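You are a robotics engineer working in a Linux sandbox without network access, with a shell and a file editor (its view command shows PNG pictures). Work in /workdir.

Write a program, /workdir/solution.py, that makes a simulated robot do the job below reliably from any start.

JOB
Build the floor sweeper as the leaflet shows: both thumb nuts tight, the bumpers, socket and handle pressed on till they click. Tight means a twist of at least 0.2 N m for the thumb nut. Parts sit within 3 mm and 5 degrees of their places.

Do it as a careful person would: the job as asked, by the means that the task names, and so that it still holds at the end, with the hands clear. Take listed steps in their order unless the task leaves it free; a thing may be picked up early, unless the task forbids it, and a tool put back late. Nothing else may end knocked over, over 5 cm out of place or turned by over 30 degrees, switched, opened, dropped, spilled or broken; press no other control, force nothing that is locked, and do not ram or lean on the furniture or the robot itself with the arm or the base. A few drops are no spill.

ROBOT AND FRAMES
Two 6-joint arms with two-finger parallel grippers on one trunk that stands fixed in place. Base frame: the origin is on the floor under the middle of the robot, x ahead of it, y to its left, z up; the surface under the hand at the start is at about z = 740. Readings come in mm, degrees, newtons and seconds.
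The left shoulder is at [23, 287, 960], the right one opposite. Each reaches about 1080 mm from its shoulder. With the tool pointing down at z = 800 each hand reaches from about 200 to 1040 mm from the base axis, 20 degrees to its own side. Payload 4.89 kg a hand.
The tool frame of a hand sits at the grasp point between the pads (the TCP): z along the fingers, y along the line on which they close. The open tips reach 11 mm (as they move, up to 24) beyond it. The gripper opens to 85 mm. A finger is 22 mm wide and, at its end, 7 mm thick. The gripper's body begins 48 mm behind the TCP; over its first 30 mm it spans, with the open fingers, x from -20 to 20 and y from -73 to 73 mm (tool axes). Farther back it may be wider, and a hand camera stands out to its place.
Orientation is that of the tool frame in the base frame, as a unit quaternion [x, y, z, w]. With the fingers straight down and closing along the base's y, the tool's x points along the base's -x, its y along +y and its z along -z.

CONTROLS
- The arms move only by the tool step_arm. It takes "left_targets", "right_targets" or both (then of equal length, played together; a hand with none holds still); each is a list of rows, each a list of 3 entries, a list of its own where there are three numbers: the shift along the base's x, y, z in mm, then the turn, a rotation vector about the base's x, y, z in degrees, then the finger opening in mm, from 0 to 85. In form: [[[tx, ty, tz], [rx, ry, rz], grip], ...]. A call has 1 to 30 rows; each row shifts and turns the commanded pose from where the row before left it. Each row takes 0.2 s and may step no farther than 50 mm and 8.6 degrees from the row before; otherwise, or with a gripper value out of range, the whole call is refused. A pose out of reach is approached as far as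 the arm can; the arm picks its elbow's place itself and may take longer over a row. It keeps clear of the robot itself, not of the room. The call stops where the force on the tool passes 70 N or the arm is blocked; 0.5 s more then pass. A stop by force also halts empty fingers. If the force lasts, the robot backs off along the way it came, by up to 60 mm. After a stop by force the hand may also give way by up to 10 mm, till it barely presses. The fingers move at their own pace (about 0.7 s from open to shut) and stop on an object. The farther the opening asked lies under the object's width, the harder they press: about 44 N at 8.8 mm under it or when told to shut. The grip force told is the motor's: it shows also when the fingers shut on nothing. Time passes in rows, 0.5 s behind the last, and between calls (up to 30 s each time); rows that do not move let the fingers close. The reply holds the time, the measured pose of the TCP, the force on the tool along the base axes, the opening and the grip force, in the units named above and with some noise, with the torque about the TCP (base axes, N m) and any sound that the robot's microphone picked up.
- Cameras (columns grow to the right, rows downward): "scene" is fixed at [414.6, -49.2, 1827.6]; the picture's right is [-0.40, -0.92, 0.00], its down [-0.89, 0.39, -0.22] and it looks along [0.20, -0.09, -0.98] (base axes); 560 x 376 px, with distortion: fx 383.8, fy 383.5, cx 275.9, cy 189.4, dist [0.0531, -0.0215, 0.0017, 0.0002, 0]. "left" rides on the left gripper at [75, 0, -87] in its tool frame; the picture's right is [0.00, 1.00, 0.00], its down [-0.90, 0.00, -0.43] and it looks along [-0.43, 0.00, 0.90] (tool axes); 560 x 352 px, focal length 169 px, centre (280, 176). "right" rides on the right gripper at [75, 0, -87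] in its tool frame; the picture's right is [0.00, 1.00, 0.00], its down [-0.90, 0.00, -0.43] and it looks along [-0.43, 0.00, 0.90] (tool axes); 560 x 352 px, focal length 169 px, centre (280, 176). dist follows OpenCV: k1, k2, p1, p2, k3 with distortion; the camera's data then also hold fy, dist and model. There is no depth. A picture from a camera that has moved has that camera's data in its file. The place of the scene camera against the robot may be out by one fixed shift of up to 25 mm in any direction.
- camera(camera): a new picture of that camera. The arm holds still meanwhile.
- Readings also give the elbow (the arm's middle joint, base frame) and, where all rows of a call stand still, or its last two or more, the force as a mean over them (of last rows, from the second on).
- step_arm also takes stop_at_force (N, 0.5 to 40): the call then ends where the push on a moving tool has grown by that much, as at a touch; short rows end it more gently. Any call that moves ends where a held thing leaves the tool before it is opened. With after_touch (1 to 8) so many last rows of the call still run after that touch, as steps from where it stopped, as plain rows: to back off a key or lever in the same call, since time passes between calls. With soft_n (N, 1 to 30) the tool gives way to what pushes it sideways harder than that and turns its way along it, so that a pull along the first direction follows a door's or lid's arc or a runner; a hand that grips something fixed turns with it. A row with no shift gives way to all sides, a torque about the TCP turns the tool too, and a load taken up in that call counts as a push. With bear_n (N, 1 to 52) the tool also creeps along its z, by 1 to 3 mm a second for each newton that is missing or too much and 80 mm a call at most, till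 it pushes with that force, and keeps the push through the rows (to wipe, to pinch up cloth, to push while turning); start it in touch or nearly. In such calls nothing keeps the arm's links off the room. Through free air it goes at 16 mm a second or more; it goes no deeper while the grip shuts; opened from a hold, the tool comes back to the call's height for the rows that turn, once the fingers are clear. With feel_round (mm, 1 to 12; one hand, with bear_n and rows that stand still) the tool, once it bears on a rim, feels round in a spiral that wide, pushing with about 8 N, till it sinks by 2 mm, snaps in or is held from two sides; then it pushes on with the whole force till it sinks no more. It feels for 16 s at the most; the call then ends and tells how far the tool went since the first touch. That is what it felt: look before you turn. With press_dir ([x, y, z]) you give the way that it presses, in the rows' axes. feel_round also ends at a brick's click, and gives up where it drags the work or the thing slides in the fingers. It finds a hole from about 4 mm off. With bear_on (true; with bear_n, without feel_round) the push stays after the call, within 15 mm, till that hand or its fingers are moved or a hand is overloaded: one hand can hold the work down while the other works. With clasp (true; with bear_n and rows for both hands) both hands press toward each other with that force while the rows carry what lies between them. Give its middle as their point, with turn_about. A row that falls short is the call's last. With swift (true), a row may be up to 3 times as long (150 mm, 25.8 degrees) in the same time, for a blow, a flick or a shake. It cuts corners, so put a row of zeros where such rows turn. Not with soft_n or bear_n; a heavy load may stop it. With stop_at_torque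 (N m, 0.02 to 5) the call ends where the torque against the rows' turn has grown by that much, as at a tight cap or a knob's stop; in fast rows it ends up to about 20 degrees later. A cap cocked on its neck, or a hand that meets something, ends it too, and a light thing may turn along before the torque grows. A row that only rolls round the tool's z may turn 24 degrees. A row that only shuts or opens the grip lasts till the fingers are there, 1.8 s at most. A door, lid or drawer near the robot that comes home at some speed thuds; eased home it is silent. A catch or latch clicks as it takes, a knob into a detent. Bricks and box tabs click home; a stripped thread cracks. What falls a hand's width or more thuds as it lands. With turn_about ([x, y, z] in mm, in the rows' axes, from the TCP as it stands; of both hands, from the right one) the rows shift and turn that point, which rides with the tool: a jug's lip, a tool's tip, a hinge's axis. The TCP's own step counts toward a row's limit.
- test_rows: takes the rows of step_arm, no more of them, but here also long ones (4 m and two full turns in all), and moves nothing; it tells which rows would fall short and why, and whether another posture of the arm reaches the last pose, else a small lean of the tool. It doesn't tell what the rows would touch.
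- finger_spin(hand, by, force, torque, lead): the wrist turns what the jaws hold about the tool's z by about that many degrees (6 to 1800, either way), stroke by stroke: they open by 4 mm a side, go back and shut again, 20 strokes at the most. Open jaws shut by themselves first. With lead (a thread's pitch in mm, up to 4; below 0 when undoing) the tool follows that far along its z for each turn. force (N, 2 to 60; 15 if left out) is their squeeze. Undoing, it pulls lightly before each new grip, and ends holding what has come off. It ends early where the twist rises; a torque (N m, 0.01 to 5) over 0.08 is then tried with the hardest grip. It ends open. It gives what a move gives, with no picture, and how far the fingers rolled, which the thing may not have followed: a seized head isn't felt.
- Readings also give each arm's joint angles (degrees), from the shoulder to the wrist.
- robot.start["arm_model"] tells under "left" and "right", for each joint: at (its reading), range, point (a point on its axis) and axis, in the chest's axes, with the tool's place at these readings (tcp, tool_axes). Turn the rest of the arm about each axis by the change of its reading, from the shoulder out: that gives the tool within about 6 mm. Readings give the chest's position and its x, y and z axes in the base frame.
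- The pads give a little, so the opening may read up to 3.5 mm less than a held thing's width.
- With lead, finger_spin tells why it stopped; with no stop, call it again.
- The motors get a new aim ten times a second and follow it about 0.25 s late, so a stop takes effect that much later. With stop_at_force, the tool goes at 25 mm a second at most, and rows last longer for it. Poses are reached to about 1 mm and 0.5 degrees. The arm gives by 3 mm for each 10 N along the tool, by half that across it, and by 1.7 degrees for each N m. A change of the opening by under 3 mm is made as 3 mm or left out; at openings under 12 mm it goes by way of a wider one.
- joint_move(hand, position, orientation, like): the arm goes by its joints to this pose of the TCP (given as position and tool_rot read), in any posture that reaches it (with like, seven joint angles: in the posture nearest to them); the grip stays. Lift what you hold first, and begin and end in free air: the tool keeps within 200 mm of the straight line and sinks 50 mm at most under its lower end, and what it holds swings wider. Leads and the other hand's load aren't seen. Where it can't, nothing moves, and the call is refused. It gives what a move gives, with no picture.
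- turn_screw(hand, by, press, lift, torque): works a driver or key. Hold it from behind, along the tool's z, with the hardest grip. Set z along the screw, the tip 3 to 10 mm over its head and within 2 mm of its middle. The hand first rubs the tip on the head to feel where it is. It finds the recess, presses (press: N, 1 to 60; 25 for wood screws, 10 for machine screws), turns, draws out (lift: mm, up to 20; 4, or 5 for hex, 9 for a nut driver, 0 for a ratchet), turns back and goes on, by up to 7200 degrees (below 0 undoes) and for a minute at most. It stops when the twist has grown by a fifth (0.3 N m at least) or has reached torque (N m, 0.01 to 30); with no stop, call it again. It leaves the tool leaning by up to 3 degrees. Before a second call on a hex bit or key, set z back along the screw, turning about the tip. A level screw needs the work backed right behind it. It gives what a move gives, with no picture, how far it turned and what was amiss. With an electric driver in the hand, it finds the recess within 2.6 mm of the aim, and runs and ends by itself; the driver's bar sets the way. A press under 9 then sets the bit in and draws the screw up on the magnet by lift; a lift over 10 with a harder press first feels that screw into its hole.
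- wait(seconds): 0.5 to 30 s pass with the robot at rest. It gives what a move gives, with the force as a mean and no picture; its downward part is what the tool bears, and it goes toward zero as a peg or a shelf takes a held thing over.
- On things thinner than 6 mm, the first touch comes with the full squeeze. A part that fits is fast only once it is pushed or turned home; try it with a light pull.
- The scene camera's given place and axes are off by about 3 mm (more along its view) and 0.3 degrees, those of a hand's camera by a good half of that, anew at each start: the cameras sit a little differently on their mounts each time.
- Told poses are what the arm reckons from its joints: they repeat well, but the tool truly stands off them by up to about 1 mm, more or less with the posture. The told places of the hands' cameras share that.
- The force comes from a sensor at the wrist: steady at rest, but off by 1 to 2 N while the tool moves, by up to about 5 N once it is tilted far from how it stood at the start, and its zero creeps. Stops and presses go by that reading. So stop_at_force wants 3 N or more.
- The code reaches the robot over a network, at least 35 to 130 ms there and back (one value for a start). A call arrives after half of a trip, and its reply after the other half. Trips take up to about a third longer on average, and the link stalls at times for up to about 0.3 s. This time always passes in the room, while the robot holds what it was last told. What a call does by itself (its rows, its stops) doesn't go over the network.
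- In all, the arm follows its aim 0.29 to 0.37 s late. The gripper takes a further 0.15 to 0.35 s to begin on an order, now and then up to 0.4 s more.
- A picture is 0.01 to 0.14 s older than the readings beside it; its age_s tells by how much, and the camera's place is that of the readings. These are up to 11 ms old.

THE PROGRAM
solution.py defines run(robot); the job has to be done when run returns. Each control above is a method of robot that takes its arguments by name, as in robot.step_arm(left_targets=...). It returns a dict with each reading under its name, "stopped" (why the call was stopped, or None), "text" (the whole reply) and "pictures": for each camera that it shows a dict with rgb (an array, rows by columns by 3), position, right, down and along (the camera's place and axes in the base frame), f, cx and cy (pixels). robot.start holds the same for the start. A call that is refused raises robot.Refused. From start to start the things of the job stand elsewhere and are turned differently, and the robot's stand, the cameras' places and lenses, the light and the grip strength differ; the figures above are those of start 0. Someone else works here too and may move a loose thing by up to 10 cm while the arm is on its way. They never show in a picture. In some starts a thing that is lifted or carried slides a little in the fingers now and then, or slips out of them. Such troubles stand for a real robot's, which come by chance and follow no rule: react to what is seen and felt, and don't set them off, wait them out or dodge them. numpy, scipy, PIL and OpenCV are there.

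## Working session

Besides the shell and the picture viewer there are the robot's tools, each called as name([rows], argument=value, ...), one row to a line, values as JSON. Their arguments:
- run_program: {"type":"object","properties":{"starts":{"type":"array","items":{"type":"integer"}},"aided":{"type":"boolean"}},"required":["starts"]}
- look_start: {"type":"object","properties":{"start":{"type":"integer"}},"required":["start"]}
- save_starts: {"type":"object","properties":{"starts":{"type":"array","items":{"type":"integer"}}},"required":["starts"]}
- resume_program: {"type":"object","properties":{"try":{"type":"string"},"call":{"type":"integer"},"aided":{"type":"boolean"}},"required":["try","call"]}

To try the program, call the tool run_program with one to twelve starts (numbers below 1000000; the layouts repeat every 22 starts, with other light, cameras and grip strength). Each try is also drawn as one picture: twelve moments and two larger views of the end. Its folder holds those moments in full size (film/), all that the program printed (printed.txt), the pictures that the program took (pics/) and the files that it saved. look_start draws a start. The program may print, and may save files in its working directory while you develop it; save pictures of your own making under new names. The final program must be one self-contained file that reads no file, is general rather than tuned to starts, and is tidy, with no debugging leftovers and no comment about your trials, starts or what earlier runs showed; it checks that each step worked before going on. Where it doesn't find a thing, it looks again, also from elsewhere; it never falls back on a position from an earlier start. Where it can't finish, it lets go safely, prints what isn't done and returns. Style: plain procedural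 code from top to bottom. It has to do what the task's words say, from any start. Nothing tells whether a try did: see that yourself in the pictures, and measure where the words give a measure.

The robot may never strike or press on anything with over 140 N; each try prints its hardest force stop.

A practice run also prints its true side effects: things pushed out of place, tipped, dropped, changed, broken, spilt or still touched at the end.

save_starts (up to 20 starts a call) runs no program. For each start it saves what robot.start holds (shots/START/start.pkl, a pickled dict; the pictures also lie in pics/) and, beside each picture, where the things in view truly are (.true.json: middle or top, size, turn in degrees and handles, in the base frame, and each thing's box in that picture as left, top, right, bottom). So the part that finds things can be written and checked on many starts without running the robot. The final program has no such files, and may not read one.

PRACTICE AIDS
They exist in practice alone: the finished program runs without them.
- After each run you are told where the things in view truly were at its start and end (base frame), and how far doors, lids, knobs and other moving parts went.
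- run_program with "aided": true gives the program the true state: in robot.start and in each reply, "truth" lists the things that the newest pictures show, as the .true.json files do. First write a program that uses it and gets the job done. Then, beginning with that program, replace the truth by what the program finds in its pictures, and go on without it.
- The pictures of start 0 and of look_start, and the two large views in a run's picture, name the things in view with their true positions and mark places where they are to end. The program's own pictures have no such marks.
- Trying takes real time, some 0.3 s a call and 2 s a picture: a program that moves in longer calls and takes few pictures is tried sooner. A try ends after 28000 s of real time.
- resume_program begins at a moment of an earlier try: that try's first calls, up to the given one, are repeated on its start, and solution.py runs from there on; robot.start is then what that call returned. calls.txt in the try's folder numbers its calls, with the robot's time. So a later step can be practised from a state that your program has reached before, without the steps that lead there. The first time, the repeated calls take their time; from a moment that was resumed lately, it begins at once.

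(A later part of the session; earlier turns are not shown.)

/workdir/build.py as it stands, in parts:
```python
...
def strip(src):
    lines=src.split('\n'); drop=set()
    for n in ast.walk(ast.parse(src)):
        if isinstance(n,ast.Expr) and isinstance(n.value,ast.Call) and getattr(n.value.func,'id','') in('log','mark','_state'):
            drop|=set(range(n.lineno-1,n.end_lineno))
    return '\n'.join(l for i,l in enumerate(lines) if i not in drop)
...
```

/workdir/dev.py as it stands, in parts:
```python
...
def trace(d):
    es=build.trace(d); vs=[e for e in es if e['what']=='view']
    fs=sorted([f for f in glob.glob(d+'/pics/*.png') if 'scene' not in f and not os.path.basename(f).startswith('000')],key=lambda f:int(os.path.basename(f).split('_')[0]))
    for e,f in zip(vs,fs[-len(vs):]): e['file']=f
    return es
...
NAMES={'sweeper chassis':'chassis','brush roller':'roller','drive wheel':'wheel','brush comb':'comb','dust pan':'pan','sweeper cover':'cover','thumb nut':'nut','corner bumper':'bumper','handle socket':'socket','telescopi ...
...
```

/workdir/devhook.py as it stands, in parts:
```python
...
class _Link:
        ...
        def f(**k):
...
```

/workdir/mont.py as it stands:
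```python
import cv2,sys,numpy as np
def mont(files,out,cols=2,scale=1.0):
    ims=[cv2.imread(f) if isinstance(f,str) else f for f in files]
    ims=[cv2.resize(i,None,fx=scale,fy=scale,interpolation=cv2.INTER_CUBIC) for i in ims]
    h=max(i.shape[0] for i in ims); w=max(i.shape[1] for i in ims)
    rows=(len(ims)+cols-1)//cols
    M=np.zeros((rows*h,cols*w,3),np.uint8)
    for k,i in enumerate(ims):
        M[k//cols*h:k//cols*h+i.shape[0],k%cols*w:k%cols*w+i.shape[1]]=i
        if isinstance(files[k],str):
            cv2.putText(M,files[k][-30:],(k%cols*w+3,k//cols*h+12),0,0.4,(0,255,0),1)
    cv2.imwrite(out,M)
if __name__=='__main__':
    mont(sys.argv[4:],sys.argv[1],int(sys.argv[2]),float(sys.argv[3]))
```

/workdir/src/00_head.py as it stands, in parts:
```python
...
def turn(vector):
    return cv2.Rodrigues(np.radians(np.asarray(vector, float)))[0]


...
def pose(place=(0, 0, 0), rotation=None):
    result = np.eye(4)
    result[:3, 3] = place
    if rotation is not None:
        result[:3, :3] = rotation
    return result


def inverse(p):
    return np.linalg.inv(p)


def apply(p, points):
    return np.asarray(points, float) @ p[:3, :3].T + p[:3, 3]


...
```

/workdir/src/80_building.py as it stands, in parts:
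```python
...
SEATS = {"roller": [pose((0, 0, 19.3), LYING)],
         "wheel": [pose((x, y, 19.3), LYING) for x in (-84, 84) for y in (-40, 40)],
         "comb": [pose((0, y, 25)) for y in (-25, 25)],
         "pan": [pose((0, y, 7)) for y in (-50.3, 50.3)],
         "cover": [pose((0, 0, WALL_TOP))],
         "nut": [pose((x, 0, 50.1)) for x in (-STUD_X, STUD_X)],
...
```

```bash
cd /workdir && cat src/50_looking.py
```

```text
# ---------------------------------------------------------------- looking

SURVEY = ((560, 420, 0), (560, 100, 0), (760, 120, 70), (800, 330, 100), (800, 480, 100))
ROUND_PINCH = np.array([0.8, 0.3, 0.8, 1.2, 3, 1.2])
FLAT_PINCH = np.array([0.8, 0.25, 0.8, 0.02, 1.5, 0.1])
LONG_PINCH = np.array([0.5, 0.2, 0.8, 0.05, 0.1, 0.05])


def survey_views(scatter=0):
    """Pictures of the whole bench, from above everything that stands on it."""
    views, height = [], ROOM["bench"] + 360
    for hand, arm in ARMS.items():
        travel(hand, pose([*arm["tool"][:2, 3], height], arm["tool"][:3, :3]))
    for hand, arm in ARMS.items():
        park(other(hand))
        for x, y, yaw in SURVEY + RANDOM.uniform(-scatter, 0, (len(SURVEY), 3)):
            if travel(hand, pose([x, arm["side"] * y, height], turn(Z * arm["side"] * yaw) @ DOWN), 85):
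                views.append(snap(hand))
    return views


def flanking_views():
    """Where the bench goes on beside the work place, pictures from there; they show how high the things between are."""
    views, (x, y) = [], things("leaflet")[0]["pose"][:2, 3]
    for hand, arm in ARMS.items():
        for nearer, aside in ((120, 780), (260, 700)):
            tool = raised(hand, pose([x - nearer, y + arm["side"] * aside, 0], DOWN), TALLEST + 35)
            if ROOM["top"][tuple(map_cells(tool[:3, 3]))] and travel(hand, tool, 85):
                views.append(snap(hand))
    return views


def take_stock():
    """Maps the bench and finds the parts on it; gives the views."""
    THINGS.clear()
    ROOM["clutter"] = None
    views = survey_views()
    map_bench(views)
    find_parts(views, ["chassis"], ROOM["station"])
    for chassis in things("chassis"):
        chassis["pose"] = fit_mounts(views, chassis["shape"], chassis["pose"], FLAT, bodies(chassis), (3, 2, 1.5))
    find_all_parts(views, GROUPS[:5])
    map_clutter(views + flanking_views())
    find_boards(views)
    find_racked_parts(views)
    find_all_parts(views)
    spread_clutter()
    return views


def nearest_hand(point):
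    return "left" if point[1] > 0 else "right"


def random_tools(count, lean):
    """Tool poses at the origin that point about downward, at any yaw."""
    tools = np.tile(np.eye(4), (count, 1, 1))
    turns = np.column_stack([RANDOM.uniform(0, 360, count), RANDOM.normal(size=(count, 2)) * lean])
    tools[:, :3, :3] = Rotation.from_euler("zxy", turns, degrees=True).as_matrix() @ DOWN
    return tools


def look_at(hand, points, taken=(), but=(), roll=None):
    """A close picture of some points from another side than the views taken, in a list that may be empty."""
    middle, count, now = points.mean(axis=0), 500, ARMS[hand]["tool"]
    tools = random_tools(count, 14)
    sights = np.einsum("nij,nj->ni", tools[:, :3, :3], unit(RANDOM.uniform((-0.5, -0.4, 1), (0, 0.4, 1), (count, 3))))
    far = RANDOM.uniform(135, 260, count) + np.ptp(points[:, 2]) / 3
    tools[:, :3, 3] = middle - far[:, None] * sights - tools[:, :3, :3] @ CAMERA
    x, y, z = np.moveaxis(carried(inverse(tools), points) - CAMERA, 2, 0)
    cost = far / 50 + 3 * np.mean((x > 0.33 * z) | (x < -0.7 * z) | (np.abs(y) > 1.1 * z), axis=1)
    cost += np.linalg.norm(tools[:, :3, 3] - now[:3, 3], axis=1) / 400 + 4 * (1 + tools[:, 2, 2])
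    rolls = roll_of(hand, tools)
    cost += np.abs(rolls - roll_of(hand, now[None])) / 150 if roll is None else np.abs(rolls - roll) / 25
    cost += 10 * np.maximum(0, sights[:, 2] + 0.9)
    for view in taken:
        cost += 25 * np.maximum(0, sights @ unit(middle - eye_of(view)[:3, 3]) - 0.82)
    gap = ARMS[hand]["gap"] if ARMS[hand]["held"] else 85
    free = (k for k in np.argsort(cost) if clearance(hand, tools[k:k + 1], gap, laden=True)[0] > 18
            and room_around(middle - np.arange(40, 130, 10)[:, None] * sights[k], but).min() > 5)
    for k in itertools.islice(free, 3):
        if travel(hand, tools[k], None if ARMS[hand]["held"] else 85):
            return [snap(hand)]
    return []


def close_views(hand, thing, count):
    park(other(hand))
    views = []
    for _ in range(count):
        views += look_at(hand, apply(thing["pose"], thing["shape"]["skin"][:60]), views, [thing])
    return views


def resting(kind, place):
    """The nearest pose in which a part stands or lies level on the bench, on a board or on the sweeper."""
    up = place[:3, 2]
    rotation = turn_onto(up, up * (Z if abs(up[2]) > 0.7 else X + Y)) @ place[:3, :3]
    if kind not in ROUND:
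        rotation = turn_onto(rotation[:, 0], rotation[:, 0] * (X + Y)) @ rotation
    place = pose(apply(place, SHAPES[kind]["middle"]) - rotation @ SHAPES[kind]["middle"], rotation)
    under = apply(place, SHAPES[kind]["corners"])[:, 2].min() - ROOM["bench"]
    foot = [[*place[:2, 3], ROOM["bench"] + 4]]
    on_board = any(distance_to(board["shape"], apply(inverse(board["pose"]), foot))[0] < 0
                   for board in things("rack") + things("strip"))
    on_sweeper = 0 if kind in ("chassis", "cover") else support_height(place[:3, 3])
    return shifted(place, Z * (max(BOARD_TOP * on_board, on_sweeper) - under))


def refind(thing, views):
    """Fits a part anew at about its place, favouring poses in which it rests; tells whether it is there."""
    kind, shape, others = thing["kind"], thing["shape"], bodies(thing)
    tables = [paint_table(view, others) for view in views]
    place, merit = search_pose(views, tables, shape, thing["pose"][None], leeway_of(kind), others)
    found = [(place, merit * stands_out(views, tables, shape, place))]
    marked = apply(thing["pose"], shape["skin"][shape["skin_paint"] < STEEL]).mean(axis=0)
    found += [search_spot(views, tables, kind, marked, [lean], others, 3)
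              for leans in SIGNS[kind][2].values() for lean in leans]
    free, most = max(found, key=lambda entry: entry[1])
    guesses = [(free, leeway_of(kind), 1), (thing["pose"], SLIGHT, 1)]
    guesses += [(resting(kind, place), RESTING, 1.2) for place, merit in found if merit >= 0.6 * most]
    if kind in ("nut", "bumper", "socket"):
        guesses += [(resting(kind, pose(free[:3, 3], turn(X * flip))), RESTING, 1.2) for flip in (0, 180)]
    for guess, leeway, favour in guesses:
        for slide in range(-8, 9, 2) if kind in ("roller", "comb") else [0]:
            slid = shifted(guess, slide * guess[:3, np.argmax(shape["half"])])
            place, merit = fit_and_rate(views, tables, shape, slid, leeway, others)
            found.append((place, favour * merit * stands_out(views, tables, shape, place)))
    place, merit = max(found, key=lambda entry: entry[1])
    log("refind", kind, place[:3, 3], place[:3, 2], (most, merit), "moved", apart(place, thing["pose"])[0])
    mark("refind", views, kind, place)
    if merit < GOOD_FIT or clashes(kind, place, thing):
        return False
    thing["pose"] = place
    return True


def search_bench(kind, thorough):
    """Looks for a missing part all over the bench, from above or from close by."""
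    views = survey_views(60)
    if thorough:
        views, spots = [], map_points(80)[50::90, 45::90][ROOM["station"][50::90, 45::90]]
        for spot in sorted(spots, key=lambda spot: spot[1]):
            park(other(nearest_hand(spot)))
            views += look_at(nearest_hand(spot), spot[None])
    if things("chassis", "built"):
        follow_sweeper([views[k] for k in best_views(views, middle_of(sweeper()), 2)])
    group = next(group for group in GROUPS if kind in group)
    for thing in [thing for name in group for thing in things(name, "loose")]:
        forget(thing)
    find_all_parts(views, extra=12 if thorough else 4)
    spread_clutter()


def place_in_line(thing):
    """A part that went astray or lies on the sweeper comes first, then one not yet tried, then the nearest."""
    spot = middle_of(thing)
    return not (thing["astray"] or support_height(spot)), thing["tries"], spot[0]


def locate(kind):
    """A loose part of a kind, just seen from close by."""
    searches = 0
    for _ in range(8):
        if not things(kind, "loose") or (len(things(kind)) < COUNTS[kind] and not searches):
            require(searches < 2, f"no {kind} was found")
            search_bench(kind, searches > 0)
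            searches += 1
            continue
        thing = min(things(kind, "loose"), key=place_in_line)
        spot = middle_of(thing)
        views = close_views(nearest_hand(spot), thing, 2)
        if things("chassis", "built") and apart(pose(spot), sweeper()["pose"])[0] < 170:
            follow_sweeper(views)
        if views and refind(thing, views):
            if np.linalg.norm(middle_of(thing) - spot) < 25:
                return thing
        else:
            forget(thing)
            EMPTY_SPOTS.append(spot)
            near = np.linalg.norm(map_points(0)[..., :2] - spot[:2], axis=2) < 150
            if views:
                find_parts(views, [kind], ROOM["station"] & near)
    raise RuntimeError(f"no {kind} was found")


def calibrate(survey):
    """Measures the chassis from close by, and with it how the hand cameras sit; corrects the map by that."""
    chassis, views = locate("chassis"), []
    for hand in HANDS:
        park(other(hand))
        for roll in (-135, -45, 45, 135):
            views += look_at(hand, apply(chassis["pose"], chassis["shape"]["skin"][:60]), views[-1:], [chassis], roll)
    for view in views:
        place, share = fit_edges([view], chassis["shape"], chassis["pose"], LONG, bodies(chassis), (7, 5, 3, 2))
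        require(share > GOOD_FIT and apart(place, chassis["pose"])[0] < 10, "the chassis is not where it was")
    chassis["pose"] = fit_mounts(views, chassis["shape"], levelled(chassis["pose"], ROOM["bench"]), FLAT, bodies(chassis))
    log("mounts", [offset_of(MOUNT[hand], np.eye(4)) for hand in HANDS], chassis["pose"][:3, 3])
    mark("calibrate", views, "chassis", chassis["pose"])
    for thing in THINGS:
        if thing is not chassis:
            seen = [survey[k] for k in best_views(survey, middle_of(thing), 4)]
            leeway = (1, 1, 0.02, 0.005, 0.005, 0.3) if thing["state"] == "fixed" else SLIGHT
            thing["pose"] = fit_edges(seen, thing["shape"], thing["pose"], leeway, bodies(thing), (2, 1.5))[0]
    chassis["state"] = "built"


def sweeper():
    """The part by which the sweeper is best seen."""
    return (things("cover", "built") or things("chassis"))[0]


def move_sweeper(place):
    move = levelled(place, sweeper()["pose"][2, 3]) @ inverse(sweeper()["pose"])
    for thing in THINGS:
        if thing["state"] == "built":
            thing["pose"] = move @ thing["pose"]


def follow_sweeper(views):
    """Corrects the place of the sweeper, which stands loose; tells whether it showed about where it was."""
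    lead, chassis = sweeper(), things("chassis")[0]
    near, far = (fit_edges(views, lead["shape"], lead["pose"], (4, 4, 0.3, 0.005, 0.005, 2), bodies(lead),
                           (*wider, 4, 2.5, 1.5, 1.5)) for wider in ((), (12, 8, 6)))
    place, share = far if far[1] > near[1] + 0.02 else near
    log("follow", lead["kind"], offset_of(place, lead["pose"]), share)
    mark("follow", views, lead["kind"], place)
    if share < 0.45:
        return False
    move_sweeper(place)
    if lead is not chassis:
        place, share = fit_edges(views, chassis["shape"], chassis["pose"], (0.5, 0.5, 0.2, 0.005, 0.005, 0.3),
                                 bodies(chassis), (2.5, 1.5))
        log("  under", offset_of(place, chassis["pose"]), share)
        mark("under", views, "chassis", place)
        if share > 0.45:
            chassis["pose"] = levelled(place, ROOM["bench"])
    return True


def refind_sweeper(hand):
    """Looks for the sweeper round the place where it stood."""
    lead, views = sweeper(), []
    for _ in range(3):
        views += look_at(hand, apply(lead["pose"], lead["shape"]["skin"][:60] * [1.6, 2, 0] + Z * 60), views)
    others = bodies(*(thing for thing in THINGS if thing["state"] == "built"))
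    tables = [paint_table(view, others) for view in views]
    guesses = jostled(np.tile(lead["pose"], (20000, 1, 1)), lead["pose"], (50, 50, 0, 0, 0, 20))
    guesses[0] = lead["pose"]
    place, merit = search_pose(views, tables, lead["shape"], guesses, FLAT, others, tries=8)
    log("refind sweeper", offset_of(place, lead["pose"]), merit)
    require(merit > FAR_FIT, "the sweeper was not found")
    move_sweeper(place)
    require(follow_sweeper(views), "the sweeper was not found")


def check_hold(hand, view, thorough=True):
    """Measures how a part sits in the fingers; keeps the old measure unless this one is clearer or it has slid."""
    arm = ARMS[hand]
    thing, pads = arm["held"], backed(arm["tool"], 6 - tip_of(arm["gap"]))
    shape, was, others, tables = thing["shape"], thing["pose"], bodies(thing), [paint_table(view, [])]
    long = thing["kind"] == "handle"
    leeway = LONG_PINCH if long else FLAT_PINCH if arm["width"] < 15 else ROUND_PINCH
    unmoved = fit_and_rate([view], tables, shape, was, leeway / 10, others, (1.5,), pads)[1]
    found = [fit_and_rate([view], tables, shape, was, leeway, others, pivot=pads)]
    doubt = np.clip(4 * found[0][1], 0.4, 1)
    for sag in (2, 3.5, 5, 6.5):
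        place, merit = fit_and_rate([view], tables, shape, shifted(was, -Z * sag), leeway / 5, others, (1.5,), pads)
        found.append((place, merit + (0.05 if merit > unmoved + 0.2 else -0.1)))
    if max(entry[1] for entry in found) < 0.65 * max(arm["merit"], 0.7):
        for sag in range(3, 34 if long else 10, 2):
            place, merit = fit_and_rate([view], tables, shape, shifted(was, -Z * sag), leeway, others, pivot=pads)
            found.append((place, merit - (0.05 if long else 0.2)))
        for spread in (3, 7, 12, 2, 2) if thorough else ():
            centre = was if spread > 2 else max(found, key=lambda entry: entry[1])[0]
            guesses = jostled(np.tile(centre, (800, 1, 1)), pads, spread * leeway)
            place, merit = search_pose([view], tables, shape, guesses, 2 * leeway, others, pads, 3)
            merit *= 1 if thing["kind"] == "wheel" else stands_out([view], tables, shape, place)
            found.append((place, merit - 0.3 * doubt))
    rated = []
    for place, merit in found:
        if thing["kind"] in ROUND:
            place = pose(place[:3, 3], turn_onto(was[:3, 2], place[:3, 2]) @ was[:3, :3])
        slip = offset_of(place @ inverse(was) @ pads, pads) / [10, 10, 100 if long else 25, 40, 40, 40]
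        rated.append((place, merit / (1 + doubt * slip @ slip)))
    place, merit = max(rated, key=lambda entry: entry[1])
    needed = max(GOOD_FIT, (0.5 if thorough else 0.72) * arm["merit"], min(arm["merit"], unmoved + 0.15))
    log("hold", thing["kind"], offset_of(inverse(arm["tool"]) @ place, arm["hold"]), unmoved, merit, int(np.argmax([e[1] for e in rated])), merit > needed)
    mark("hold", [view], thing["kind"], place)
    if merit > needed:
        arm["hold"], arm["merit"], thing["pose"] = inverse(arm["tool"]) @ place, merit, place
```

```bash
cd /workdir && cat > t25.py <<'E'
"""t25.py kind runs: true offsets of the parts from the chassis, over time"""
from dev import *
K=sys.argv[1]
for d in [d for p in sys.argv[2:] for d in sorted(glob.glob('runs/'+p))]:
    if not os.path.exists(d+'/trace.pkl'): continue
    es=[e for e in build.trace(d) if e['what']=='view' and e.get('truth')]
    seq={}
    for e in es:
        ch=[t for t in e['truth'] if t['name']=='sweeper chassis']
        if not ch: continue
        ch=ch[0]
        C=inverse(pose([*ch['centre'][:2],740],turn(Z*ch['yaw'])))
        for t in e['truth']:
            if NAMES.get(t['name'])==K:
                p=apply(C,t['centre'])
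                for i,s in enumerate(SEATS[K]):
                    if np.hypot(*(p[:2]-s[:2,3]))<6 and p[2]<{'pan':26,'cover':46}[K]:
                        o=(p[:2]-s[:2,3]); v='%.1f,%.1f(%.1f)/%d'%(*o,np.hypot(*o),(t['yaw']-ch['yaw']+90)%180-90)
                        if v not in [a for a,_ in seq.get(i,[])[-1:]]: seq.setdefault(i,[]).append((v,e['n']))
    if seq: print(d[5:],int(ch['yaw']),' | '.join(' '.join('%s@%d'%a for a in seq[i][-3:]) for i in sorted(seq)))
E
python3 t25.py pan '019*' '02*'; ./lg 023_start125 290 385 | cut -c1-160
```

```text
020_start55 92 -0.9,-1.7(1.9)/0@599 -0.9,-0.7(1.1)/0@654 -1.8,-0.7(1.9)/-1@693 | -1.1,-0.3(1.2)/0@620 -0.1,0.7(0.7)/0@654 -0.2,0.7(0.8)/-1@693
020_start57 70 0.1,0.3(0.3)/0@388 -0.4,-0.6(0.8)/0@473 0.4,-0.6(0.8)/0@544 | -0.5,0.3(0.6)/0@494 -0.4,0.6(0.8)/1@544 -0.4,0.6(0.8)/0@580
020_start59 -89 1.1,1.3(1.7)/0@443 1.1,0.3(1.2)/0@496 1.1,1.3(1.7)/0@572 | -0.1,0.7(0.7)/0@474 0.9,-0.3(0.9)/0@496 0.9,0.7(1.1)/0@572
020_start60 -90 1.0,1.3(1.6)/0@381 0.0,0.3(0.3)/0@439 1.0,0.3(1.0)/0@460 | 1.0,0.7(1.2)/0@460 0.0,0.7(0.7)/0@566 0.0,0.7(0.7)/1@642
020_start61 -89 1.0,0.3(1.0)/0@449 -0.0,0.3(0.3)/0@525 0.1,0.3(0.3)/0@609 | 0.0,0.7(0.7)/0@403 0.9,0.7(1.1)/0@609
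020_start62 -177 -0.6,0.3(0.7)/0@543 0.4,0.2(0.4)/0@555 -0.6,0.3(0.7)/-1@567 | -2.4,-0.1(2.4)/1@543 -1.4,-0.2(1.4)/1@555 -0.4,-0.2(0.4)/0@567
020_start63 -91 1.9,-0.7(2.0)/0@458 1.0,0.3(1.0)/-1@494 1.9,0.3(1.9)/0@550 | 1.1,0.7(1.3)/1@458 2.0,0.7(2.1)/0@494 1.1,0.7(1.3)/1@550
020_start64 49 -0.1,-1.4(1.4)/0@340 -0.8,-2.1(2.3)/0@493 -1.5,-1.3(2.0)/0@565 | -0.0,0.0(0.0)/0@474 0.6,-0.7(1.0)/0@493 -0.0,0.0(0.0)/0@565
020_start66 -96 0.3,0.1(0.3)/0@490 -0.6,-1.0(1.2)/0@510 0.3,0.1(0.3)/0@538 | -0.4,0.9(1.0)/0@490 -0.3,-0.1(0.3)/0@510 -0.4,0.9(1.0)/1@557
020_start74 -179 0.0,-0.7(0.7)/1@527 -0.9,0.3(0.9)/0@548 0.1,0.3(0.3)/0@632 | -2.0,0.7(2.1)/1@497 -1.1,0.7(1.3)/0@548 -2.1,0.7(2.2)/0@632
020_start87 11 2.2,-1.1(2.5)/0@801 1.3,-0.9(1.5)/0@837 1.4,0.1(1.5)/0@871 | 1.7,0.3(1.7)/-1@746 1.5,-0.7(1.6)/-1@766 1.7,0.3(1.7)/-1@871
021_start62 -177 -0.6,0.3(0.7)/-1@3 -1.6,0.3(1.6)/-1@155 | -0.4,-0.2(0.4)/0@3 -1.4,-0.2(1.4)/0@155
022_start90 -90 0.1,0.3(0.3)/-1@415 1.1,0.3(1.2)/0@436 1.0,0.3(1.0)/0@487 | 1.0,-0.3(1.0)/0@335 0.9,0.7(1.1)/0@415 1.0,0.7(1.2)/0@487
022_start92 13 0.9,0.8(1.2)/0@384 0.0,0.8(0.8)/-1@521 0.9,0.8(1.2)/0@592 | -0.7,0.1(0.7)/0@467 0.2,0.1(0.3)/-1@521 0.3,-0.1(0.3)/0@592
023_start120 -123 1.1,0.9(1.4)/0@541 0.2,0.4(0.4)/0@578 1.1,0.9(1.4)/0@606 | 0.3,-1.2(1.2)/0@541 -0.5,-1.8(1.8)/0@578 0.3,-1.2(1.2)/0@606
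023_start121 91 0.0,1.3(1.3)/0@542 0.1,1.3(1.3)/0@561 0.1,0.3(0.3)/0@597 | -0.1,-0.3(0.3)/0@490 -1.0,-0.3(1.0)/1@511 -0.1,-0.3(0.3)/0@561
023_start122 -4 2.5,0.4(2.5)/1@530 1.5,0.3(1.5)/1@564 2.5,0.4(2.5)/1@602 | 0.5,-0.1(0.5)/0@511 -0.5,-0.2(0.5)/0@564 0.5,-0.1(0.5)/1@602
023_start123 70 -0.8,0.3(0.8)/0@507 0.4,-0.6(0.8)/0@528 0.1,0.3(0.3)/0@564 | -1.4,0.3(1.4)/0@528 -1.7,1.2(2.1)/0@564 -0.8,1.6(1.7)/0@599
023_start124 94 0.5,0.1(0.5)/0@553 -0.5,0.2(0.5)/0@589 -0.4,1.2(1.3)/0@623 | -0.4,0.9(1.0)/0@520 0.6,0.8(1.0)/0@553 -0.4,0.9(1.0)/0@589
023_start125 -90 -0.0,0.3(0.3)/0@337 -0.0,1.3(1.3)/0@424 -0.0,0.3(0.3)/0@443 | 2.0,0.7(2.1)/0@366 1.0,0.7(1.2)/0@424 2.0,1.7(2.6)/0@602
023_start126 -91 0.0,-0.7(0.7)/0@512 0.0,-1.7(1.7)/0@581 -0.1,-0.7(0.7)/1@593 | -1.0,-0.3(1.0)/0@512 -1.0,-1.3(1.6)/0@581 -0.9,-1.3(1.6)/0@593
023_start127 -90 1.0,-0.7(1.2)/0@442 -0.0,0.3(0.3)/0@463 1.0,0.3(1.0)/0@508 | 1.0,-0.3(1.0)/0@353
023_start128 -174 -1.4,0.2(1.4)/0@570 -1.4,0.2(1.4)/1@605 -1.2,0.2(1.3)/0@643 | -0.5,0.9(1.1)/0@446 -1.5,1.0(1.8)/0@570 -0.6,1.0(1.2)/0@643
023_start130 49 -0.9,-0.0(0.9)/0@499 -0.1,0.6(0.6)/0@537 0.7,-0.8(1.0)/1@577 | 0.1,-0.6(0.6)/0@478 0.9,0.0(0.9)/0@537 -0.0,0.0(0.0)/1@577
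023_start131 9 1.1,-0.5(1.2)/0@535 -0.6,0.7(0.9)/-1@555 0.2,0.7(0.7)/0@591 | 0.8,0.3(0.9)/0@555 0.9,0.2(0.9)/0@591 0.8,-0.8(1.1)/0@659
[291 718s] hold comb [ 0.04 -0.25 -0.22 -0. 0.05 -0.03] 0.59 0.61 0 False
[291 718s] follow chassis [ 0.34 0.18 0.18 0. -0. -0.05] 0.83
[297 726s] lowered comb [0. 0.] [ 1.76 0.06 6.51 0.08 -0.23 -0.12] 6 [-0.3 4. 0.8]
[301 734s] touch comb -0.73 [ 0. 0. -1.]
[304 740s] touch comb -0.63 [ 0. 0. -1.]
[305 741s] STATE comb
[311 757s] refind pan [512.34 86.56 740.18] [-0. -0. 1.] (0.76 0.89) moved 2.33
[313 762s] take pan [-0.48 -0.05 -0.38 0.37 0.07 -0.31] 0.87
[321 772s] hold pan [ 0.78 0.12 -0.4 0. -0.12 0.01] 0.75 0.80 0 True
[321 772s] placing left 0.12 0.00
[323 775s] hold pan [ 0.13 -0.04 -0.18 0. 0.39 -0.02] 0.77 0.80 0 True
[323 775s] follow chassis [ 0.02 -1.79 0.01 0. 0. -0.22] 0.84
[326 779s] hold pan [-1.04 0.21 -0.36 -0. -1.18 0.02] 0.57 0.61 0 False
[326 779s] follow chassis [ 0.25 -0.61 0.29 -0. -0. -0.04] 0.85
[330 785s] lowered pan [0. 0.] [-0.59 0.09 0.58 -0. 0.46 0.3 ] 0 [-1.8 -0.9 5.5]
[334 792s] touch pan 0.17 [ 0. 0. -1.]
[335 794s] STATE pan
[340 808s] refind pan [930.08 305.53 740.14] [0. 0. 1.] (0.73 0.87) moved 1.55
[342 815s] take pan [ 0.05 -0.23 -0.43 0.12 0.2 0.09] 0.85
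[350 825s] hold pan [ 0.79 -0.02 -0.32 0. 0.26 0. ] 0.66 0.72 0 True
[350 825s] placing left 0.16 0.00
[352 831s] hold pan [-0.13 0.17 0.05 -0. -0.52 0.04] 0.73 0.77 0 True
[352 831s] follow chassis [-0.5 0.74 -0.09 0. -0. 0.04] 0.78
[355 835s] hold pan [-0.21 -0.05 -0.11 0. -0.17 -0. ] 0.73 0.72 0 False
[355 835s] follow chassis [ 0.27 -0.18 -0.06 0. -0. 0.02] 0.86
[359 841s] lowered pan [0. 0.] [ 0.36 0.43 -0.31 0.16 0.01 0.03] 0 [-0.9 0.5 2.8]
[363 848s] touch pan -0.13 [ 0. 0. -1.]
[364 849s] STATE pan
[368 856s] refind cover [715.48 307.44 740.15] [-0. -0. 1.] (0.80 0.96) moved 1.07
[371 865s] take cover [-0.46 -0.87 0.67 0.05 0.01 -0.1 ] 0.88
[379 875s] hold cover [-0.33 0.07 -0.32 0.03 0.07 0.34] 0.83 0.91 0 True
[379 875s] placing left 0.08 0.00
[381 881s] hold cover [ 0.54 -0.29 0.53 0.09 0.2 -0.18] 0.71 0.79 0 False
[381 881s] follow chassis [-0.06 -0.28 0.04 0. -0. -0.1 ] 0.76
[384 885s] hold cover [ 0.2 0.05 0.19 -0.18 -0.16 -0.19] 0.86 0.89 0 False
[384 885s] follow chassis [-0.13 -0.16 -0. -0. 0. -0.05] 0.49
```

```bash
cd /workdir && python3 build.py final && cat > lint.py <<'E'
import ast,re,builtins
s=open('solution.py').read(); t=ast.parse(s)
for i,l in enumerate(s.split('\n'),1):
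    if len(l)>120: print('long',i,len(l),l.strip()[:150])
    if l!=l.rstrip(): print('trail',i)
loads={n.id for n in ast.walk(t) if isinstance(n,ast.Name) and isinstance(n.ctx,ast.Load)}
top=set()
for n in t.body:
    if isinstance(n,ast.FunctionDef): top.add(n.name)
    elif isinstance(n,(ast.Import,ast.ImportFrom)): top|={(a.asname or a.name) for a in n.names}
    else: top|={m.id for m in ast.walk(n) if isinstance(m,ast.Name) and isinstance(m.ctx,ast.Store)}
print('unused',top-loads-{'run'})
for f in t.body:
    if isinstance(f,ast.FunctionDef):
        st={m.id for m in ast.walk(f) if isinstance(m,ast.Name) and isinstance(m.ctx,ast.Store)}|{a.arg for m in ast.walk(f) if isinstance(m,ast.arguments) for a in m.args+m.kwonlyargs+[x for x in(m.vararg,m.kwarg) if x]}|{m.name for m in ast.walk(f) if isinstance(m,(ast.ExceptHandler,ast.FunctionDef)) and m.name and m is not f}
        ld={m.id for m in ast.walk(f) if isinstance(m,ast.Name) and isinstance(m.ctx,ast.Load)}
        if st-ld-{'_'}: print('unused local',f.name,st-ld-{'_'})
        if ld-st-top-set(dir(builtins)): print('UNDEFINED',f.name,ld-st-top-set(dir(builtins)))
        if st&top: print('shadows',f.name,st&top)
print('blank runs',[s[:m.start()].count('\n') for m in re.finditer(r'\n\n\n\n',s)])
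print('comments',[l.strip() for l in s.split('\n') if '#' in l and '-----' not in l])
E
python3 lint.py
```

```text
2153 lines
long 422 121 agree *= np.where((here == NOTHING)[:, None], unlike, np.where((here == STEEL)[:, None], 0.6, 0.1 + 0.9 * alike))
long 1040 123 room[near[close]] = np.minimum(room[near[close]], np.maximum(exact, np.where(exact > 0, beyond[close], exact)))
long 1432 122 chassis["pose"] = fit_mounts(views, chassis["shape"], levelled(chassis["pose"], ROOM["bench"]), FLAT, bodies(chassis))
long 1612 122 for (cost, span, grasps), onward in sorted(zip(grasps_of(kind), onward_costs), key=lambda pair: pair[0][0] + pair[1]):
long 1623 123 return [plan_placing(hand, thing, inverse(grasps[0]), width, seat)[0] for _, width, grasps in grasps_of(thing["kind"])]
long 2034 121 reply = take_readings(call("finger_spin", hand=hand, by=degrees, torque=TIGHT, lead=PITCH * float(np.sign(degrees))))
unused set()
shadows lathe {'z'}
shadows chassis_solids {'s'}
shadows pan_solids {'x', 'z', 's', 'y'}
shadows rack_solids {'x', 's', 'y'}
shadows fingers_model {'x', 'z', 's', 'y'}
shadows make_view {'hand'}
shadows outline_mask {'bodies'}
shadows visible_edges {'back', 'other'}
shadows find_edges {'side'}
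shadows fit_mounts {'hand'}
shadows forget {'other'}
shadows bodies {'other'}
shadows map_pixels {'x', 'z', 'y'}
shadows resting_guesses {'raised'}
shadows match_plan {'yaw'}
shadows board_pattern {'x', 'y'}
shadows leaflet_pattern {'x', 'y'}
shadows map_bench {'x', 'y'}
unused local find_racked_parts {'share'}
shadows other {'hand'}
shadows take_readings {'hand'}
shadows give_up_hold {'hand'}
shadows wrist_axes {'hand'}
shadows roll_of {'hand'}
shadows posture {'hand'}
shadows between {'hand'}
shadows way_length {'hand'}
shadows room_between_hands {'back'}
shadows room_between {'hand'}
shadows arm_room {'hand'}
shadows clearance {'hand'}
shadows send {'hand'}
shadows glide {'hand'}
shadows feel {'hand'}
shadows settle {'hand'}
shadows set_fingers {'hand'}
shadows lift {'hand'}
shadows bear_down {'hand'}
shadows raised {'hand'}
shadows leg_is_free {'hand'}
shadows route {'hand', 'back', 'side'}
shadows travel {'hand'}
shadows parked {'hand'}
shadows park {'hand'}
shadows snap {'hand'}
shadows connect {'hand'}
shadows survey_views {'x', 'hand', 'yaw', 'y'}
shadows flanking_views {'x', 'hand', 'y'}
shadows look_at {'z', 'x', 'hand', 'y'}
shadows close_views {'hand'}
shadows calibrate {'hand'}
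shadows refind_sweeper {'hand'}
shadows check_hold {'hand'}
shadows grasps_of {'spin', 'side'}
shadows pose_cost {'hand'}
shadows plan_placing {'hand', 'spin'}
shadows meeting_pose {'side'}
shadows placing_costs {'hand'}
shadows plan_pick {'hand', 'back'}
shadows free_shifts {'yaw'}
shadows plan_drag {'x', 'hand', 'y'}
shadows take {'hand'}
shadows let_go {'hand'}
shadows draw_out {'hand'}
shadows pick_up {'hand'}
shadows over_bare_bench {'hand', 'yaw'}
shadows hand_over {'back'}
shadows put_down {'hand'}
shadows fetch {'hand'}
shadows over_seat {'hand'}
shadows height_over {'hand'}
shadows bring_over {'hand'}
shadows tries_round {'side'}
shadows lower_in {'hand'}
shadows upright_tools {'hand', 'yaw'}
shadows touch {'hand'}
shadows check_seated {'hand'}
shadows share_work {'hand', 'y'}
shadows hold_down {'hand'}
shadows spin {'hand'}
shadows tighten {'hand', 'yaw'}
shadows press_home {'hand'}
shadows add_part {'hand'}
shadows withdraw {'hand'}
shadows clear_hands {'hand'}
blank runs []
comments ['# What gives a part away: its paints, the size of its blob and, for each height of that, how its axis may lean.', '# A pinch: a point of the part, the line on which the fingers close, the way they point, how far that may', '# swing about the line, the width between the pads, and how far the tips may reach past the point.', '# A fit: how far above its seat a part first meets anything, from what height it may fall home,', '# and how far the tool may lean.']
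```

```bash
cd /workdir && cat src/30_world.py
```

```text
# ---------------------------------------------------------------- what lies on the bench

ROOM = {"bench": 740.0, "clutter": None}
THINGS = []
EMPTY_SPOTS = []
MAP_CORNER, MAP_SIZE, CELL = np.array([200.0, -900.0]), (500, 900), 2.0
VOXEL, TALLEST, NEAREST, STATION = 6.0, 300.0, 280.0, 600.0
FLAT = (6, 6, 0.02, 0.005, 0.005, 4)
RESTING = (6, 6, 0.15, 0.03, 0.03, 4)
FREE = (4, 4, 4, 15, 15, 15)
LONG = (6, 6, 4, 5, 5, 5)
SLIGHT = (1, 1, 1, 1, 1, 1)
FAR_FIT, GOOD_FIT = 0.2, 0.3
UPRIGHT, ON_SIDE = (0, 0), (90, 90)
GROUPS = (["chassis"], ["cover"], ["pan"], ["socket"], ["roller"], ["comb"], ["handle"], ["wheel", "nut", "bumper"])
# What gives a part away: its paints, the size of its blob and, for each height of that, how its axis may lean.
SIGNS = {"chassis": ((GREY,), 65, {15: [UPRIGHT]}),
         "cover": ((RED,), 50, {16: [UPRIGHT]}),
         "pan": ((BLUE,), 26, {16: [UPRIGHT, ON_SIDE, (140, 170)]}),
         "socket": ((GREEN,), 10, {18: [(70, 110), UPRIGHT, (180, 180)]}),
         "roller": ((BRISTLE,), 26, {22: [(85, 95)]}),
         "comb": ((YELLOW,), 14, {24: [UPRIGHT], 4: [ON_SIDE]}),
         "handle": ((DARK,), 10, {180: [UPRIGHT], 12: [ON_SIDE]}),
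         "wheel": ((DARK, WHITE), 11, {20: [(20, 55), (80, 90)]}),
         "nut": ((DARK,), 8, {16: [UPRIGHT, (15, 100), (160, 180)]}),
         "bumper": ((WHITE,), 8, {16: [UPRIGHT, (15, 90)]})}


def things(kind, state=None):
    return [thing for thing in THINGS if thing["kind"] == kind and state in (None, thing["state"])]


def add_thing(kind, place, state="loose"):
    THINGS.append({"kind": kind, "shape": SHAPES[kind], "pose": place, "state": state, "tries": 0, "astray": False})
    return THINGS[-1]


def forget(thing):
    THINGS[:] = [other for other in THINGS if other is not thing]


def middle_of(thing):
    return apply(thing["pose"], thing["shape"]["middle"])


def bodies(*but):
    return [(thing["shape"], thing["pose"]) for thing in THINGS if not any(thing is other for other in but)]


def leeway_of(kind):
    return FLAT if kind == "chassis" else LONG if SHAPES[kind]["radius"] > 40 else FREE


def map_points(height):
    rows, columns = np.mgrid[:MAP_SIZE[0], :MAP_SIZE[1]]
    return np.dstack([MAP_CORNER[0] + rows * CELL, MAP_CORNER[1] + columns * CELL,
                      np.full(rows.shape, ROOM["bench"] + height)])


def map_cells(points):
    cells = np.round((np.asarray(points)[..., :2] - MAP_CORNER) / CELL)
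    return np.clip(cells, 0, np.subtract(MAP_SIZE, 1)).astype(np.int32)


def disc(radius):
    return cv2.getStructuringElement(cv2.MORPH_ELLIPSE, (2 * round(radius / CELL) + 1,) * 2)


def map_pixels(view, points):
    """Where the points of a map show in a view, and how far they are from its camera."""
    x, y, z = cv2.split(cv2.transform(points, inverse(eye_of(view))[:3]))
    scale, (column, row) = view["f"] / np.maximum(z, 1), view["centre"].tolist()
    return cv2.merge([x * scale + column, y * scale + row]), np.sqrt(x * x + y * y + z * z)


def mosaic(views, layers, height):
    """One layer of each view, laid on the map at a height; steep and near views count most."""
    points, total, weights = map_points(height).astype(np.float32), 0.0, 1e-9
    for view, layer in zip(views, layers):
        pixels, far = map_pixels(view, points)
        weight = sample(open_pixels(view), pixels, cv2.BORDER_CONSTANT) * (300 / far) ** 2
        weight *= np.maximum((float(eye_of(view)[2, 3]) - points[..., 2]) / far - 0.5, 0) ** 3
        total, weights = total + weight * sample(layer.astype(np.float32), pixels), weights + weight
    return (total / weights).astype(np.float32)


def footprints(shapes, margin):
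    mask = np.zeros(MAP_SIZE, np.uint8)
    for shape, place in shapes:
        cv2.fillConvexPoly(mask, cv2.convexHull(map_cells(apply(place, shape["corners"]))[:, ::-1].copy()), 1)
    return cv2.dilate(mask, disc(margin)) > 0


def best_views(views, point, count):
    """The numbers of the views that show a point best."""
    rated = []
    for number, view in enumerate(views):
        sight = eye_of(view)[:3, 3] - point
        if sample(open_pixels(view), project(view, point)[None, None], cv2.BORDER_CONSTANT)[0, 0] > 0.99:
            rated.append((sight @ sight / max(sight[2], 1), number))
    return [number for _, number in sorted(rated)[:count]]


def resting_guesses(kind, spot, lean):
    """Poses in which a part may lie with its middle near a spot and its axis leaning within a range."""
    shape, count = SHAPES[kind], 3000 if kind == "chassis" else 1200
    turns = np.column_stack([RANDOM.uniform(*lean, count), RANDOM.uniform(0, 360, count)])
    rotations = Rotation.from_euler("xz", turns, degrees=True)
    places = np.tile(np.eye(4), (count, 1, 1))
    places[:, :3, :3] = rotations.as_matrix()
    marked = shape["skin"][shape["skin_paint"] < STEEL]
    scatter = RANDOM.normal(size=(count, 3)) * (3 + 0.05 * shape["radius"])
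    places[:, :3, 3] = spot - rotations.apply((marked.min(axis=0) + marked.max(axis=0)) / 2) + scatter
    raised = 0 if kind == "chassis" else RANDOM.uniform(0, support_height(spot) + 10, count)
    places[:, 2, 3] = ROOM["bench"] - (places[:, 2, :3] @ shape["corners"].T).min(axis=1) + raised
    return places


def search_spot(views, tables, kind, spot, leans, others, tries):
    """The best pose of a part near a spot, and its merit. The first range of leans is the usual one."""
    best = (None, -1.0)
    for lean in leans:
        guesses = resting_guesses(kind, spot, lean)
        place, merit = search_pose(views, tables, SHAPES[kind], guesses, leeway_of(kind), others, tries=tries)
        merit *= stands_out(views, tables, SHAPES[kind], place) * (1 if lean is leans[0] else 0.95)
        if merit > best[1]:
            best = (place, merit)
    return best


def support_height(spots):
    """How high the chassis or the cover stands under a spot, or under each of many."""
    height = 0.0
    for thing in things("chassis") + things("cover"):
        over = np.all(np.abs(apply(inverse(thing["pose"]), spots)[..., :2]) < (105, 80), axis=-1)
        top = WALL_TOP if thing["kind"] == "chassis" else COVER_TOP
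        height = np.maximum(height, over * (thing["pose"][2, 3] + top - ROOM["bench"]))
    return height


def likely_spots(views, tables, kind, height, area, count):
    """Where the clearest blobs of about a part's size lie: of all its paints, and of its first paint alone."""
    (colours, size, _), cells, level = SIGNS[kind], [], height + support_height(map_points(0))
    for chosen in sorted({colours, colours[:1]}, reverse=True):
        plan = mosaic(views, [soft(table[..., list(chosen)].max(axis=2) - 40.0, 20) for table in tables], level)
        plan = area * cv2.morphologyEx(plan, cv2.MORPH_TOPHAT, np.ones((round(6 * size / CELL) | 1,) * 2, np.uint8))
        blobs = cv2.GaussianBlur(plan, (0, 0), size / CELL) - cv2.GaussianBlur(plan, (0, 0), 2 * size / CELL)
        peaks = np.argwhere((blobs == cv2.dilate(blobs, disc(size))) & (blobs > 0.008) & area)
        cells += [cell for cell in sorted(peaks, key=lambda cell: -blobs[tuple(cell)])[:count]
                  if all(np.linalg.norm(cell - known) * CELL > size for known in cells)]
    return [map_points(level)[tuple(cell)] for cell in cells]


def clashes(kind, place, *but):
    """Whether a part in this pose would lie within a known thing that isn't made to hold it."""
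    shape = SHAPES[kind]
    holders = things("cover", "built") + things("socket", "built") if kind in ("socket", "handle") else []
    return any(np.mean(distance_to(there, apply(inverse(where) @ place, shape["skin"])) < 0) > 0.25
               or np.mean(distance_to(shape, apply(inverse(place) @ where, there["skin"])) < 0) > 0.25
               for there, where in bodies(*things("rack"), *things("strip"), *holders, *but))


def find_parts(views, kinds, area, extra=0):
    """Adds missing parts of these kinds that show within an area of the map; tells whether it found any."""
    others = bodies()
    tables = [paint_table(view, others) for view in views]
    found = []
    for kind in kinds:
        missing = COUNTS[kind] - len(things(kind))
        for height, leans in SIGNS[kind][2].items():
            for spot in likely_spots(views, tables, kind, height, area, missing + 3 + len(kinds) + extra):
                chosen = best_views(views, spot, 3)
                if chosen:
                    place, merit = search_spot([views[k] for k in chosen], [tables[k] for k in chosen], kind, spot,
                                               leans, others, 4 // len(leans))
                    misses = sum(np.linalg.norm(empty[:2] - spot[:2]) < 30 for empty in EMPTY_SPOTS)
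                    plausible = merit > FAR_FIT and area[tuple(map_cells(place[:3, 3]))]
                    found.append((plausible * merit * 0.6 ** misses, kind, place))
                    log("  cand", kind, spot, place[:3, 3], place[:3, 2], merit, found[-1][0])
    for merit, kind, place in sorted(found, key=lambda entry: -entry[0] * (1.6 if entry[1] == "wheel" else 1)):
        best = max(entry[0] for entry in found if entry[1] == kind)
        if merit > best / 2 and len(things(kind)) < COUNTS[kind] and not clashes(kind, place):
            add_thing(kind, place)
            log("found", kind, place[:3, 3], place[:3, 2], merit)
    return len(THINGS) > len(others)


def find_all_parts(views, groups=GROUPS, extra=0):
    """Adds the missing parts that show on the work place; extra is how many more blobs than usual are tried."""
    for group in groups:
        for _ in range(3):
            missing = [kind for kind in group if len(things(kind)) < COUNTS[kind]]
            if not missing or not find_parts(views, missing, ROOM["station"], extra):
                break


def shows_bench(views, height):
    """The map cells at a height through which the bare bench shows. Far views, which miss thin things, count less."""
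    points, clear, seen = map_points(height).astype(np.float32), 0.0, 0.0
    for view in views:
        if "bench" not in view:
            wood = ((view["paint"][..., BENCH] > 80) & (open_pixels(view) > 0)).astype(np.uint8)
            _, labels, stats, _ = cv2.connectedComponentsWithStats(cv2.erode(wood, np.ones((3, 3), np.uint8)))
            view["bench"] = ((stats[labels, cv2.CC_STAT_AREA] > 400) & (labels > 0)).astype(np.float32)
        pixels, far = map_pixels(view, points)
        clear = clear + (490 / far) ** 2 * (sample(view["bench"], pixels, cv2.BORDER_CONSTANT) > 0.9)
        seen = seen + (490 / far) ** 2 * sample(open_pixels(view), pixels, cv2.BORDER_CONSTANT)
    return clear > (np.minimum(1, 0.3 * seen) if height else 0)


def heights_seen(views):
    """How high things may stand on the bench: as high as no view sees the bench through them."""
    standing, height = ndimage.distance_transform_edt(ROOM["top"]) * CELL > 30, np.zeros(MAP_SIZE, np.float32)
    for level in np.arange(12, TALLEST, 12):
        standing &= ndimage.binary_dilation(~shows_bench(views, level), iterations=3)
        height[standing] = level + 12
    return np.maximum(ndimage.minimum_filter(height, 3), height * (height > 80))


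def match_plan(layers, pattern, size, yaws, area):
    """The pose on the bench at which a pattern, a function of x and y, matches some maps best."""
    best, cells = (-np.inf, None), round(size / CELL)
    for yaw in yaws:
        local = np.dstack(np.mgrid[-cells:cells + 1, -cells:cells + 1]) * CELL @ turn(Z * yaw)[:2, :2]
        score = area * sum(cv2.filter2D(layer.astype(np.float32), -1, kernel, borderType=cv2.BORDER_CONSTANT)
                           for layer, kernel in zip(layers, pattern(local[..., 0], local[..., 1])))
        cell = np.unravel_index(np.argmax(score), score.shape)
        if score[cell] > best[0]:
            best = (score[cell], pose([*(MAP_CORNER + np.multiply(cell, CELL)), ROOM["bench"]], turn(Z * yaw)))
    log("pattern", best[0], best[1][:3, 3])
    return best[1]


def board_pattern(kind, x, y):
    """A board is redder than the bench round it, and its pegs and forks are dark."""
    (low_x, low_y, _), (high_x, high_y, _) = SHAPES[kind]["solids"][0][0][[0, -1]]
    beyond = np.max([low_x - x, x - high_x, low_y - y, y - high_y], axis=0)
    inside, around = beyond < 0, (beyond >= 0) & (beyond < 10)
    points = np.column_stack([x.ravel(), y.ravel(), np.full(x.size, 14)])
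    pegs = np.zeros(x.shape)
    pegs[inside] = np.abs(distance_to(SHAPES[kind], points[inside.ravel()]) + 2) < 3
    return [inside / inside.sum() - around / around.sum(), 1.5 * pegs / pegs.sum()]


def leaflet_pattern(x, y):
    inside = (x > 0) & (x < 40) & (np.abs(y) < 210)
    around = (x > -20) & (x < 40) & (np.abs(y) < 270) & ~inside
    return [around / around.sum() - inside / inside.sum()]


def add_fixture(kind, views, guess, play, reaches):
    leeway = (play, play, 0.1, 0.02, 0.02, play / 3)
    return add_thing(kind, fit_edges(views, SHAPES[kind], guess, leeway, bodies(), reaches)[0], "fixed")


def map_bench(views):
    """Finds the wooden top, the leaflet on it and the work place before that leaflet."""
    wood = shows_bench(views, 0).astype(np.uint8)
    _, labels, stats, _ = cv2.connectedComponentsWithStats(cv2.morphologyEx(wood, cv2.MORPH_OPEN, disc(10)))
    cells = np.argwhere(labels == 1 + np.argmax(stats[1:, cv2.CC_STAT_AREA]))
    top = np.zeros(MAP_SIZE, np.uint8)
    cv2.fillConvexPoly(top, cv2.boxPoints(cv2.minAreaRect(cells[:, ::-1].copy())).astype(np.int32), 1)
    ROOM["top"] = top > 0
    x, y, _ = np.moveaxis(map_points(0), 2, 0)
    guess = match_plan([wood], leaflet_pattern, 280, range(-40, 41, 2), ROOM["top"] & (np.abs(y) < STATION / 2))
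    leaflet = add_fixture("leaflet", views, guess, 5, (5, 3, 2))
    ROOM["station"] = (np.abs(y - leaflet["pose"][1, 3]) < STATION) & (x > NEAREST) & ~footprints(bodies(), 0)
    ROOM["station"] &= ROOM["top"].any(axis=1, keepdims=True) & (x < x[ROOM["top"]].max() - 15)


def find_boards(views):
    """Adds the two boards, whose forks and pegs the fingers have to miss."""
    images = [cv2.GaussianBlur(view["image"], (0, 0), 0.6) for view in views]
    redness = mosaic(views, [(i[..., 0] + i[..., 2] - 2 * i[..., 1]) / (i.sum(axis=2) + 0.1) for i in images], 8)
    light = np.log(mosaic(views, [i.sum(axis=2) for i in images], 14) + 0.1)
    wood = (mosaic(views, [view["paint"][..., BENCH] for view in views], 8) > 70) & ROOM["station"]
    wood &= ndimage.distance_transform_edt(ROOM["top"]) * CELL > 25
    roomy = ndimage.distance_transform_edt(ROOM["station"]) * CELL
    redness = np.clip((redness - np.median(redness[wood])) / 0.02, -1, 1)
    spots = np.clip((cv2.GaussianBlur(light, (0, 0), 4) - light) / 0.15, -1, 1)
    for kind, size, turns in (("rack", 230, 360), ("strip", 140, 180)):
        bare = wood & ~footprints(bodies(), 4)
        guess = match_plan([redness * bare, spots * bare], functools.partial(board_pattern, kind), size,
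                           range(0, turns, 2), roomy > 0.6 * SHAPES[kind]["half"][1])
        add_fixture(kind, [views[k] for k in best_views(views, guess[:3, 3], 4)], guess, 2, (2, 1.5))


def find_racked_parts(views):
    """Adds the combs and the handle if they show in their holders."""
    rack = things("rack")[0]["pose"]
    tables = [paint_table(view, bodies()) for view in views]
    for kind, at in (("comb", (0, 0, 21)), ("comb", (47, 0, 21)), ("handle", (166, -66, 8))):
        guess = rack @ pose(at, turn(Z * 90))
        place, share = fit_edges(views, SHAPES[kind], guess, (1, 1, 0.3, 0.3, 0.3, 0.5), bodies(), (3, 2))
        shown = paint_score(views, tables, SHAPES[kind], place[None], 400)[1][0]
        if shown > -0.5 and not clashes(kind, place):
            add_thing(kind, place)
            log("found", kind, place[:3, 3], share, shown)


def map_clutter(views):
    """Maps what has no model, on the bench and beyond it, and takes the tall things out of the work place."""
    top, height = ROOM["top"], heights_seen(views)
    height[footprints(bodies(), 25)] = 0
    _, labels, stats, _ = cv2.connectedComponentsWithStats((height > 70).astype(np.uint8))
    foreign = (labels > 0) & (stats[labels, cv2.CC_STAT_WIDTH:cv2.CC_STAT_AREA].max(axis=2) * CELL > 60)
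    ROOM["station"] &= cv2.dilate(foreign.astype(np.uint8), disc(10)) == 0
    rows = np.flatnonzero(top.any(axis=1))
    beside = np.clip((ndimage.distance_transform_edt(~top) * CELL - 170) * 2.5, 0, TALLEST)
    beside[:(rows[0] + rows[-1]) // 2] = np.minimum(beside[:(rows[0] + rows[-1]) // 2], 40)
    ROOM["height"] = np.maximum(height, beside)
    ROOM["height"][:round((NEAREST + 60 - MAP_CORNER[0]) / CELL)] = 0
    ROOM["height"][rows[-1] + 1:] = 3 * TALLEST


def spread_clutter():
    """Turns the heights of all that has no model into a distance field."""
    step, levels = round(VOXEL / CELL), np.arange(0, 2 * TALLEST, VOXEL, np.float32)[:, None, None]
    parts = [(thing["shape"], thing["pose"]) for thing in THINGS if thing["state"] != "fixed"]
    ROOM["height"][footprints(parts, 18) & ROOM["station"]] = 0
    tops = ndimage.maximum_filter(ROOM["height"], step)[::step, ::step]
    across = np.array([np.float32(ndimage.distance_transform_edt(tops <= level) * VOXEL) ** 2 for level in levels])
    ROOM["clutter"] = np.dstack([np.sqrt(np.min(across + (levels - level) ** 2, axis=0)) - VOXEL / 2
                                 for level in levels])
```

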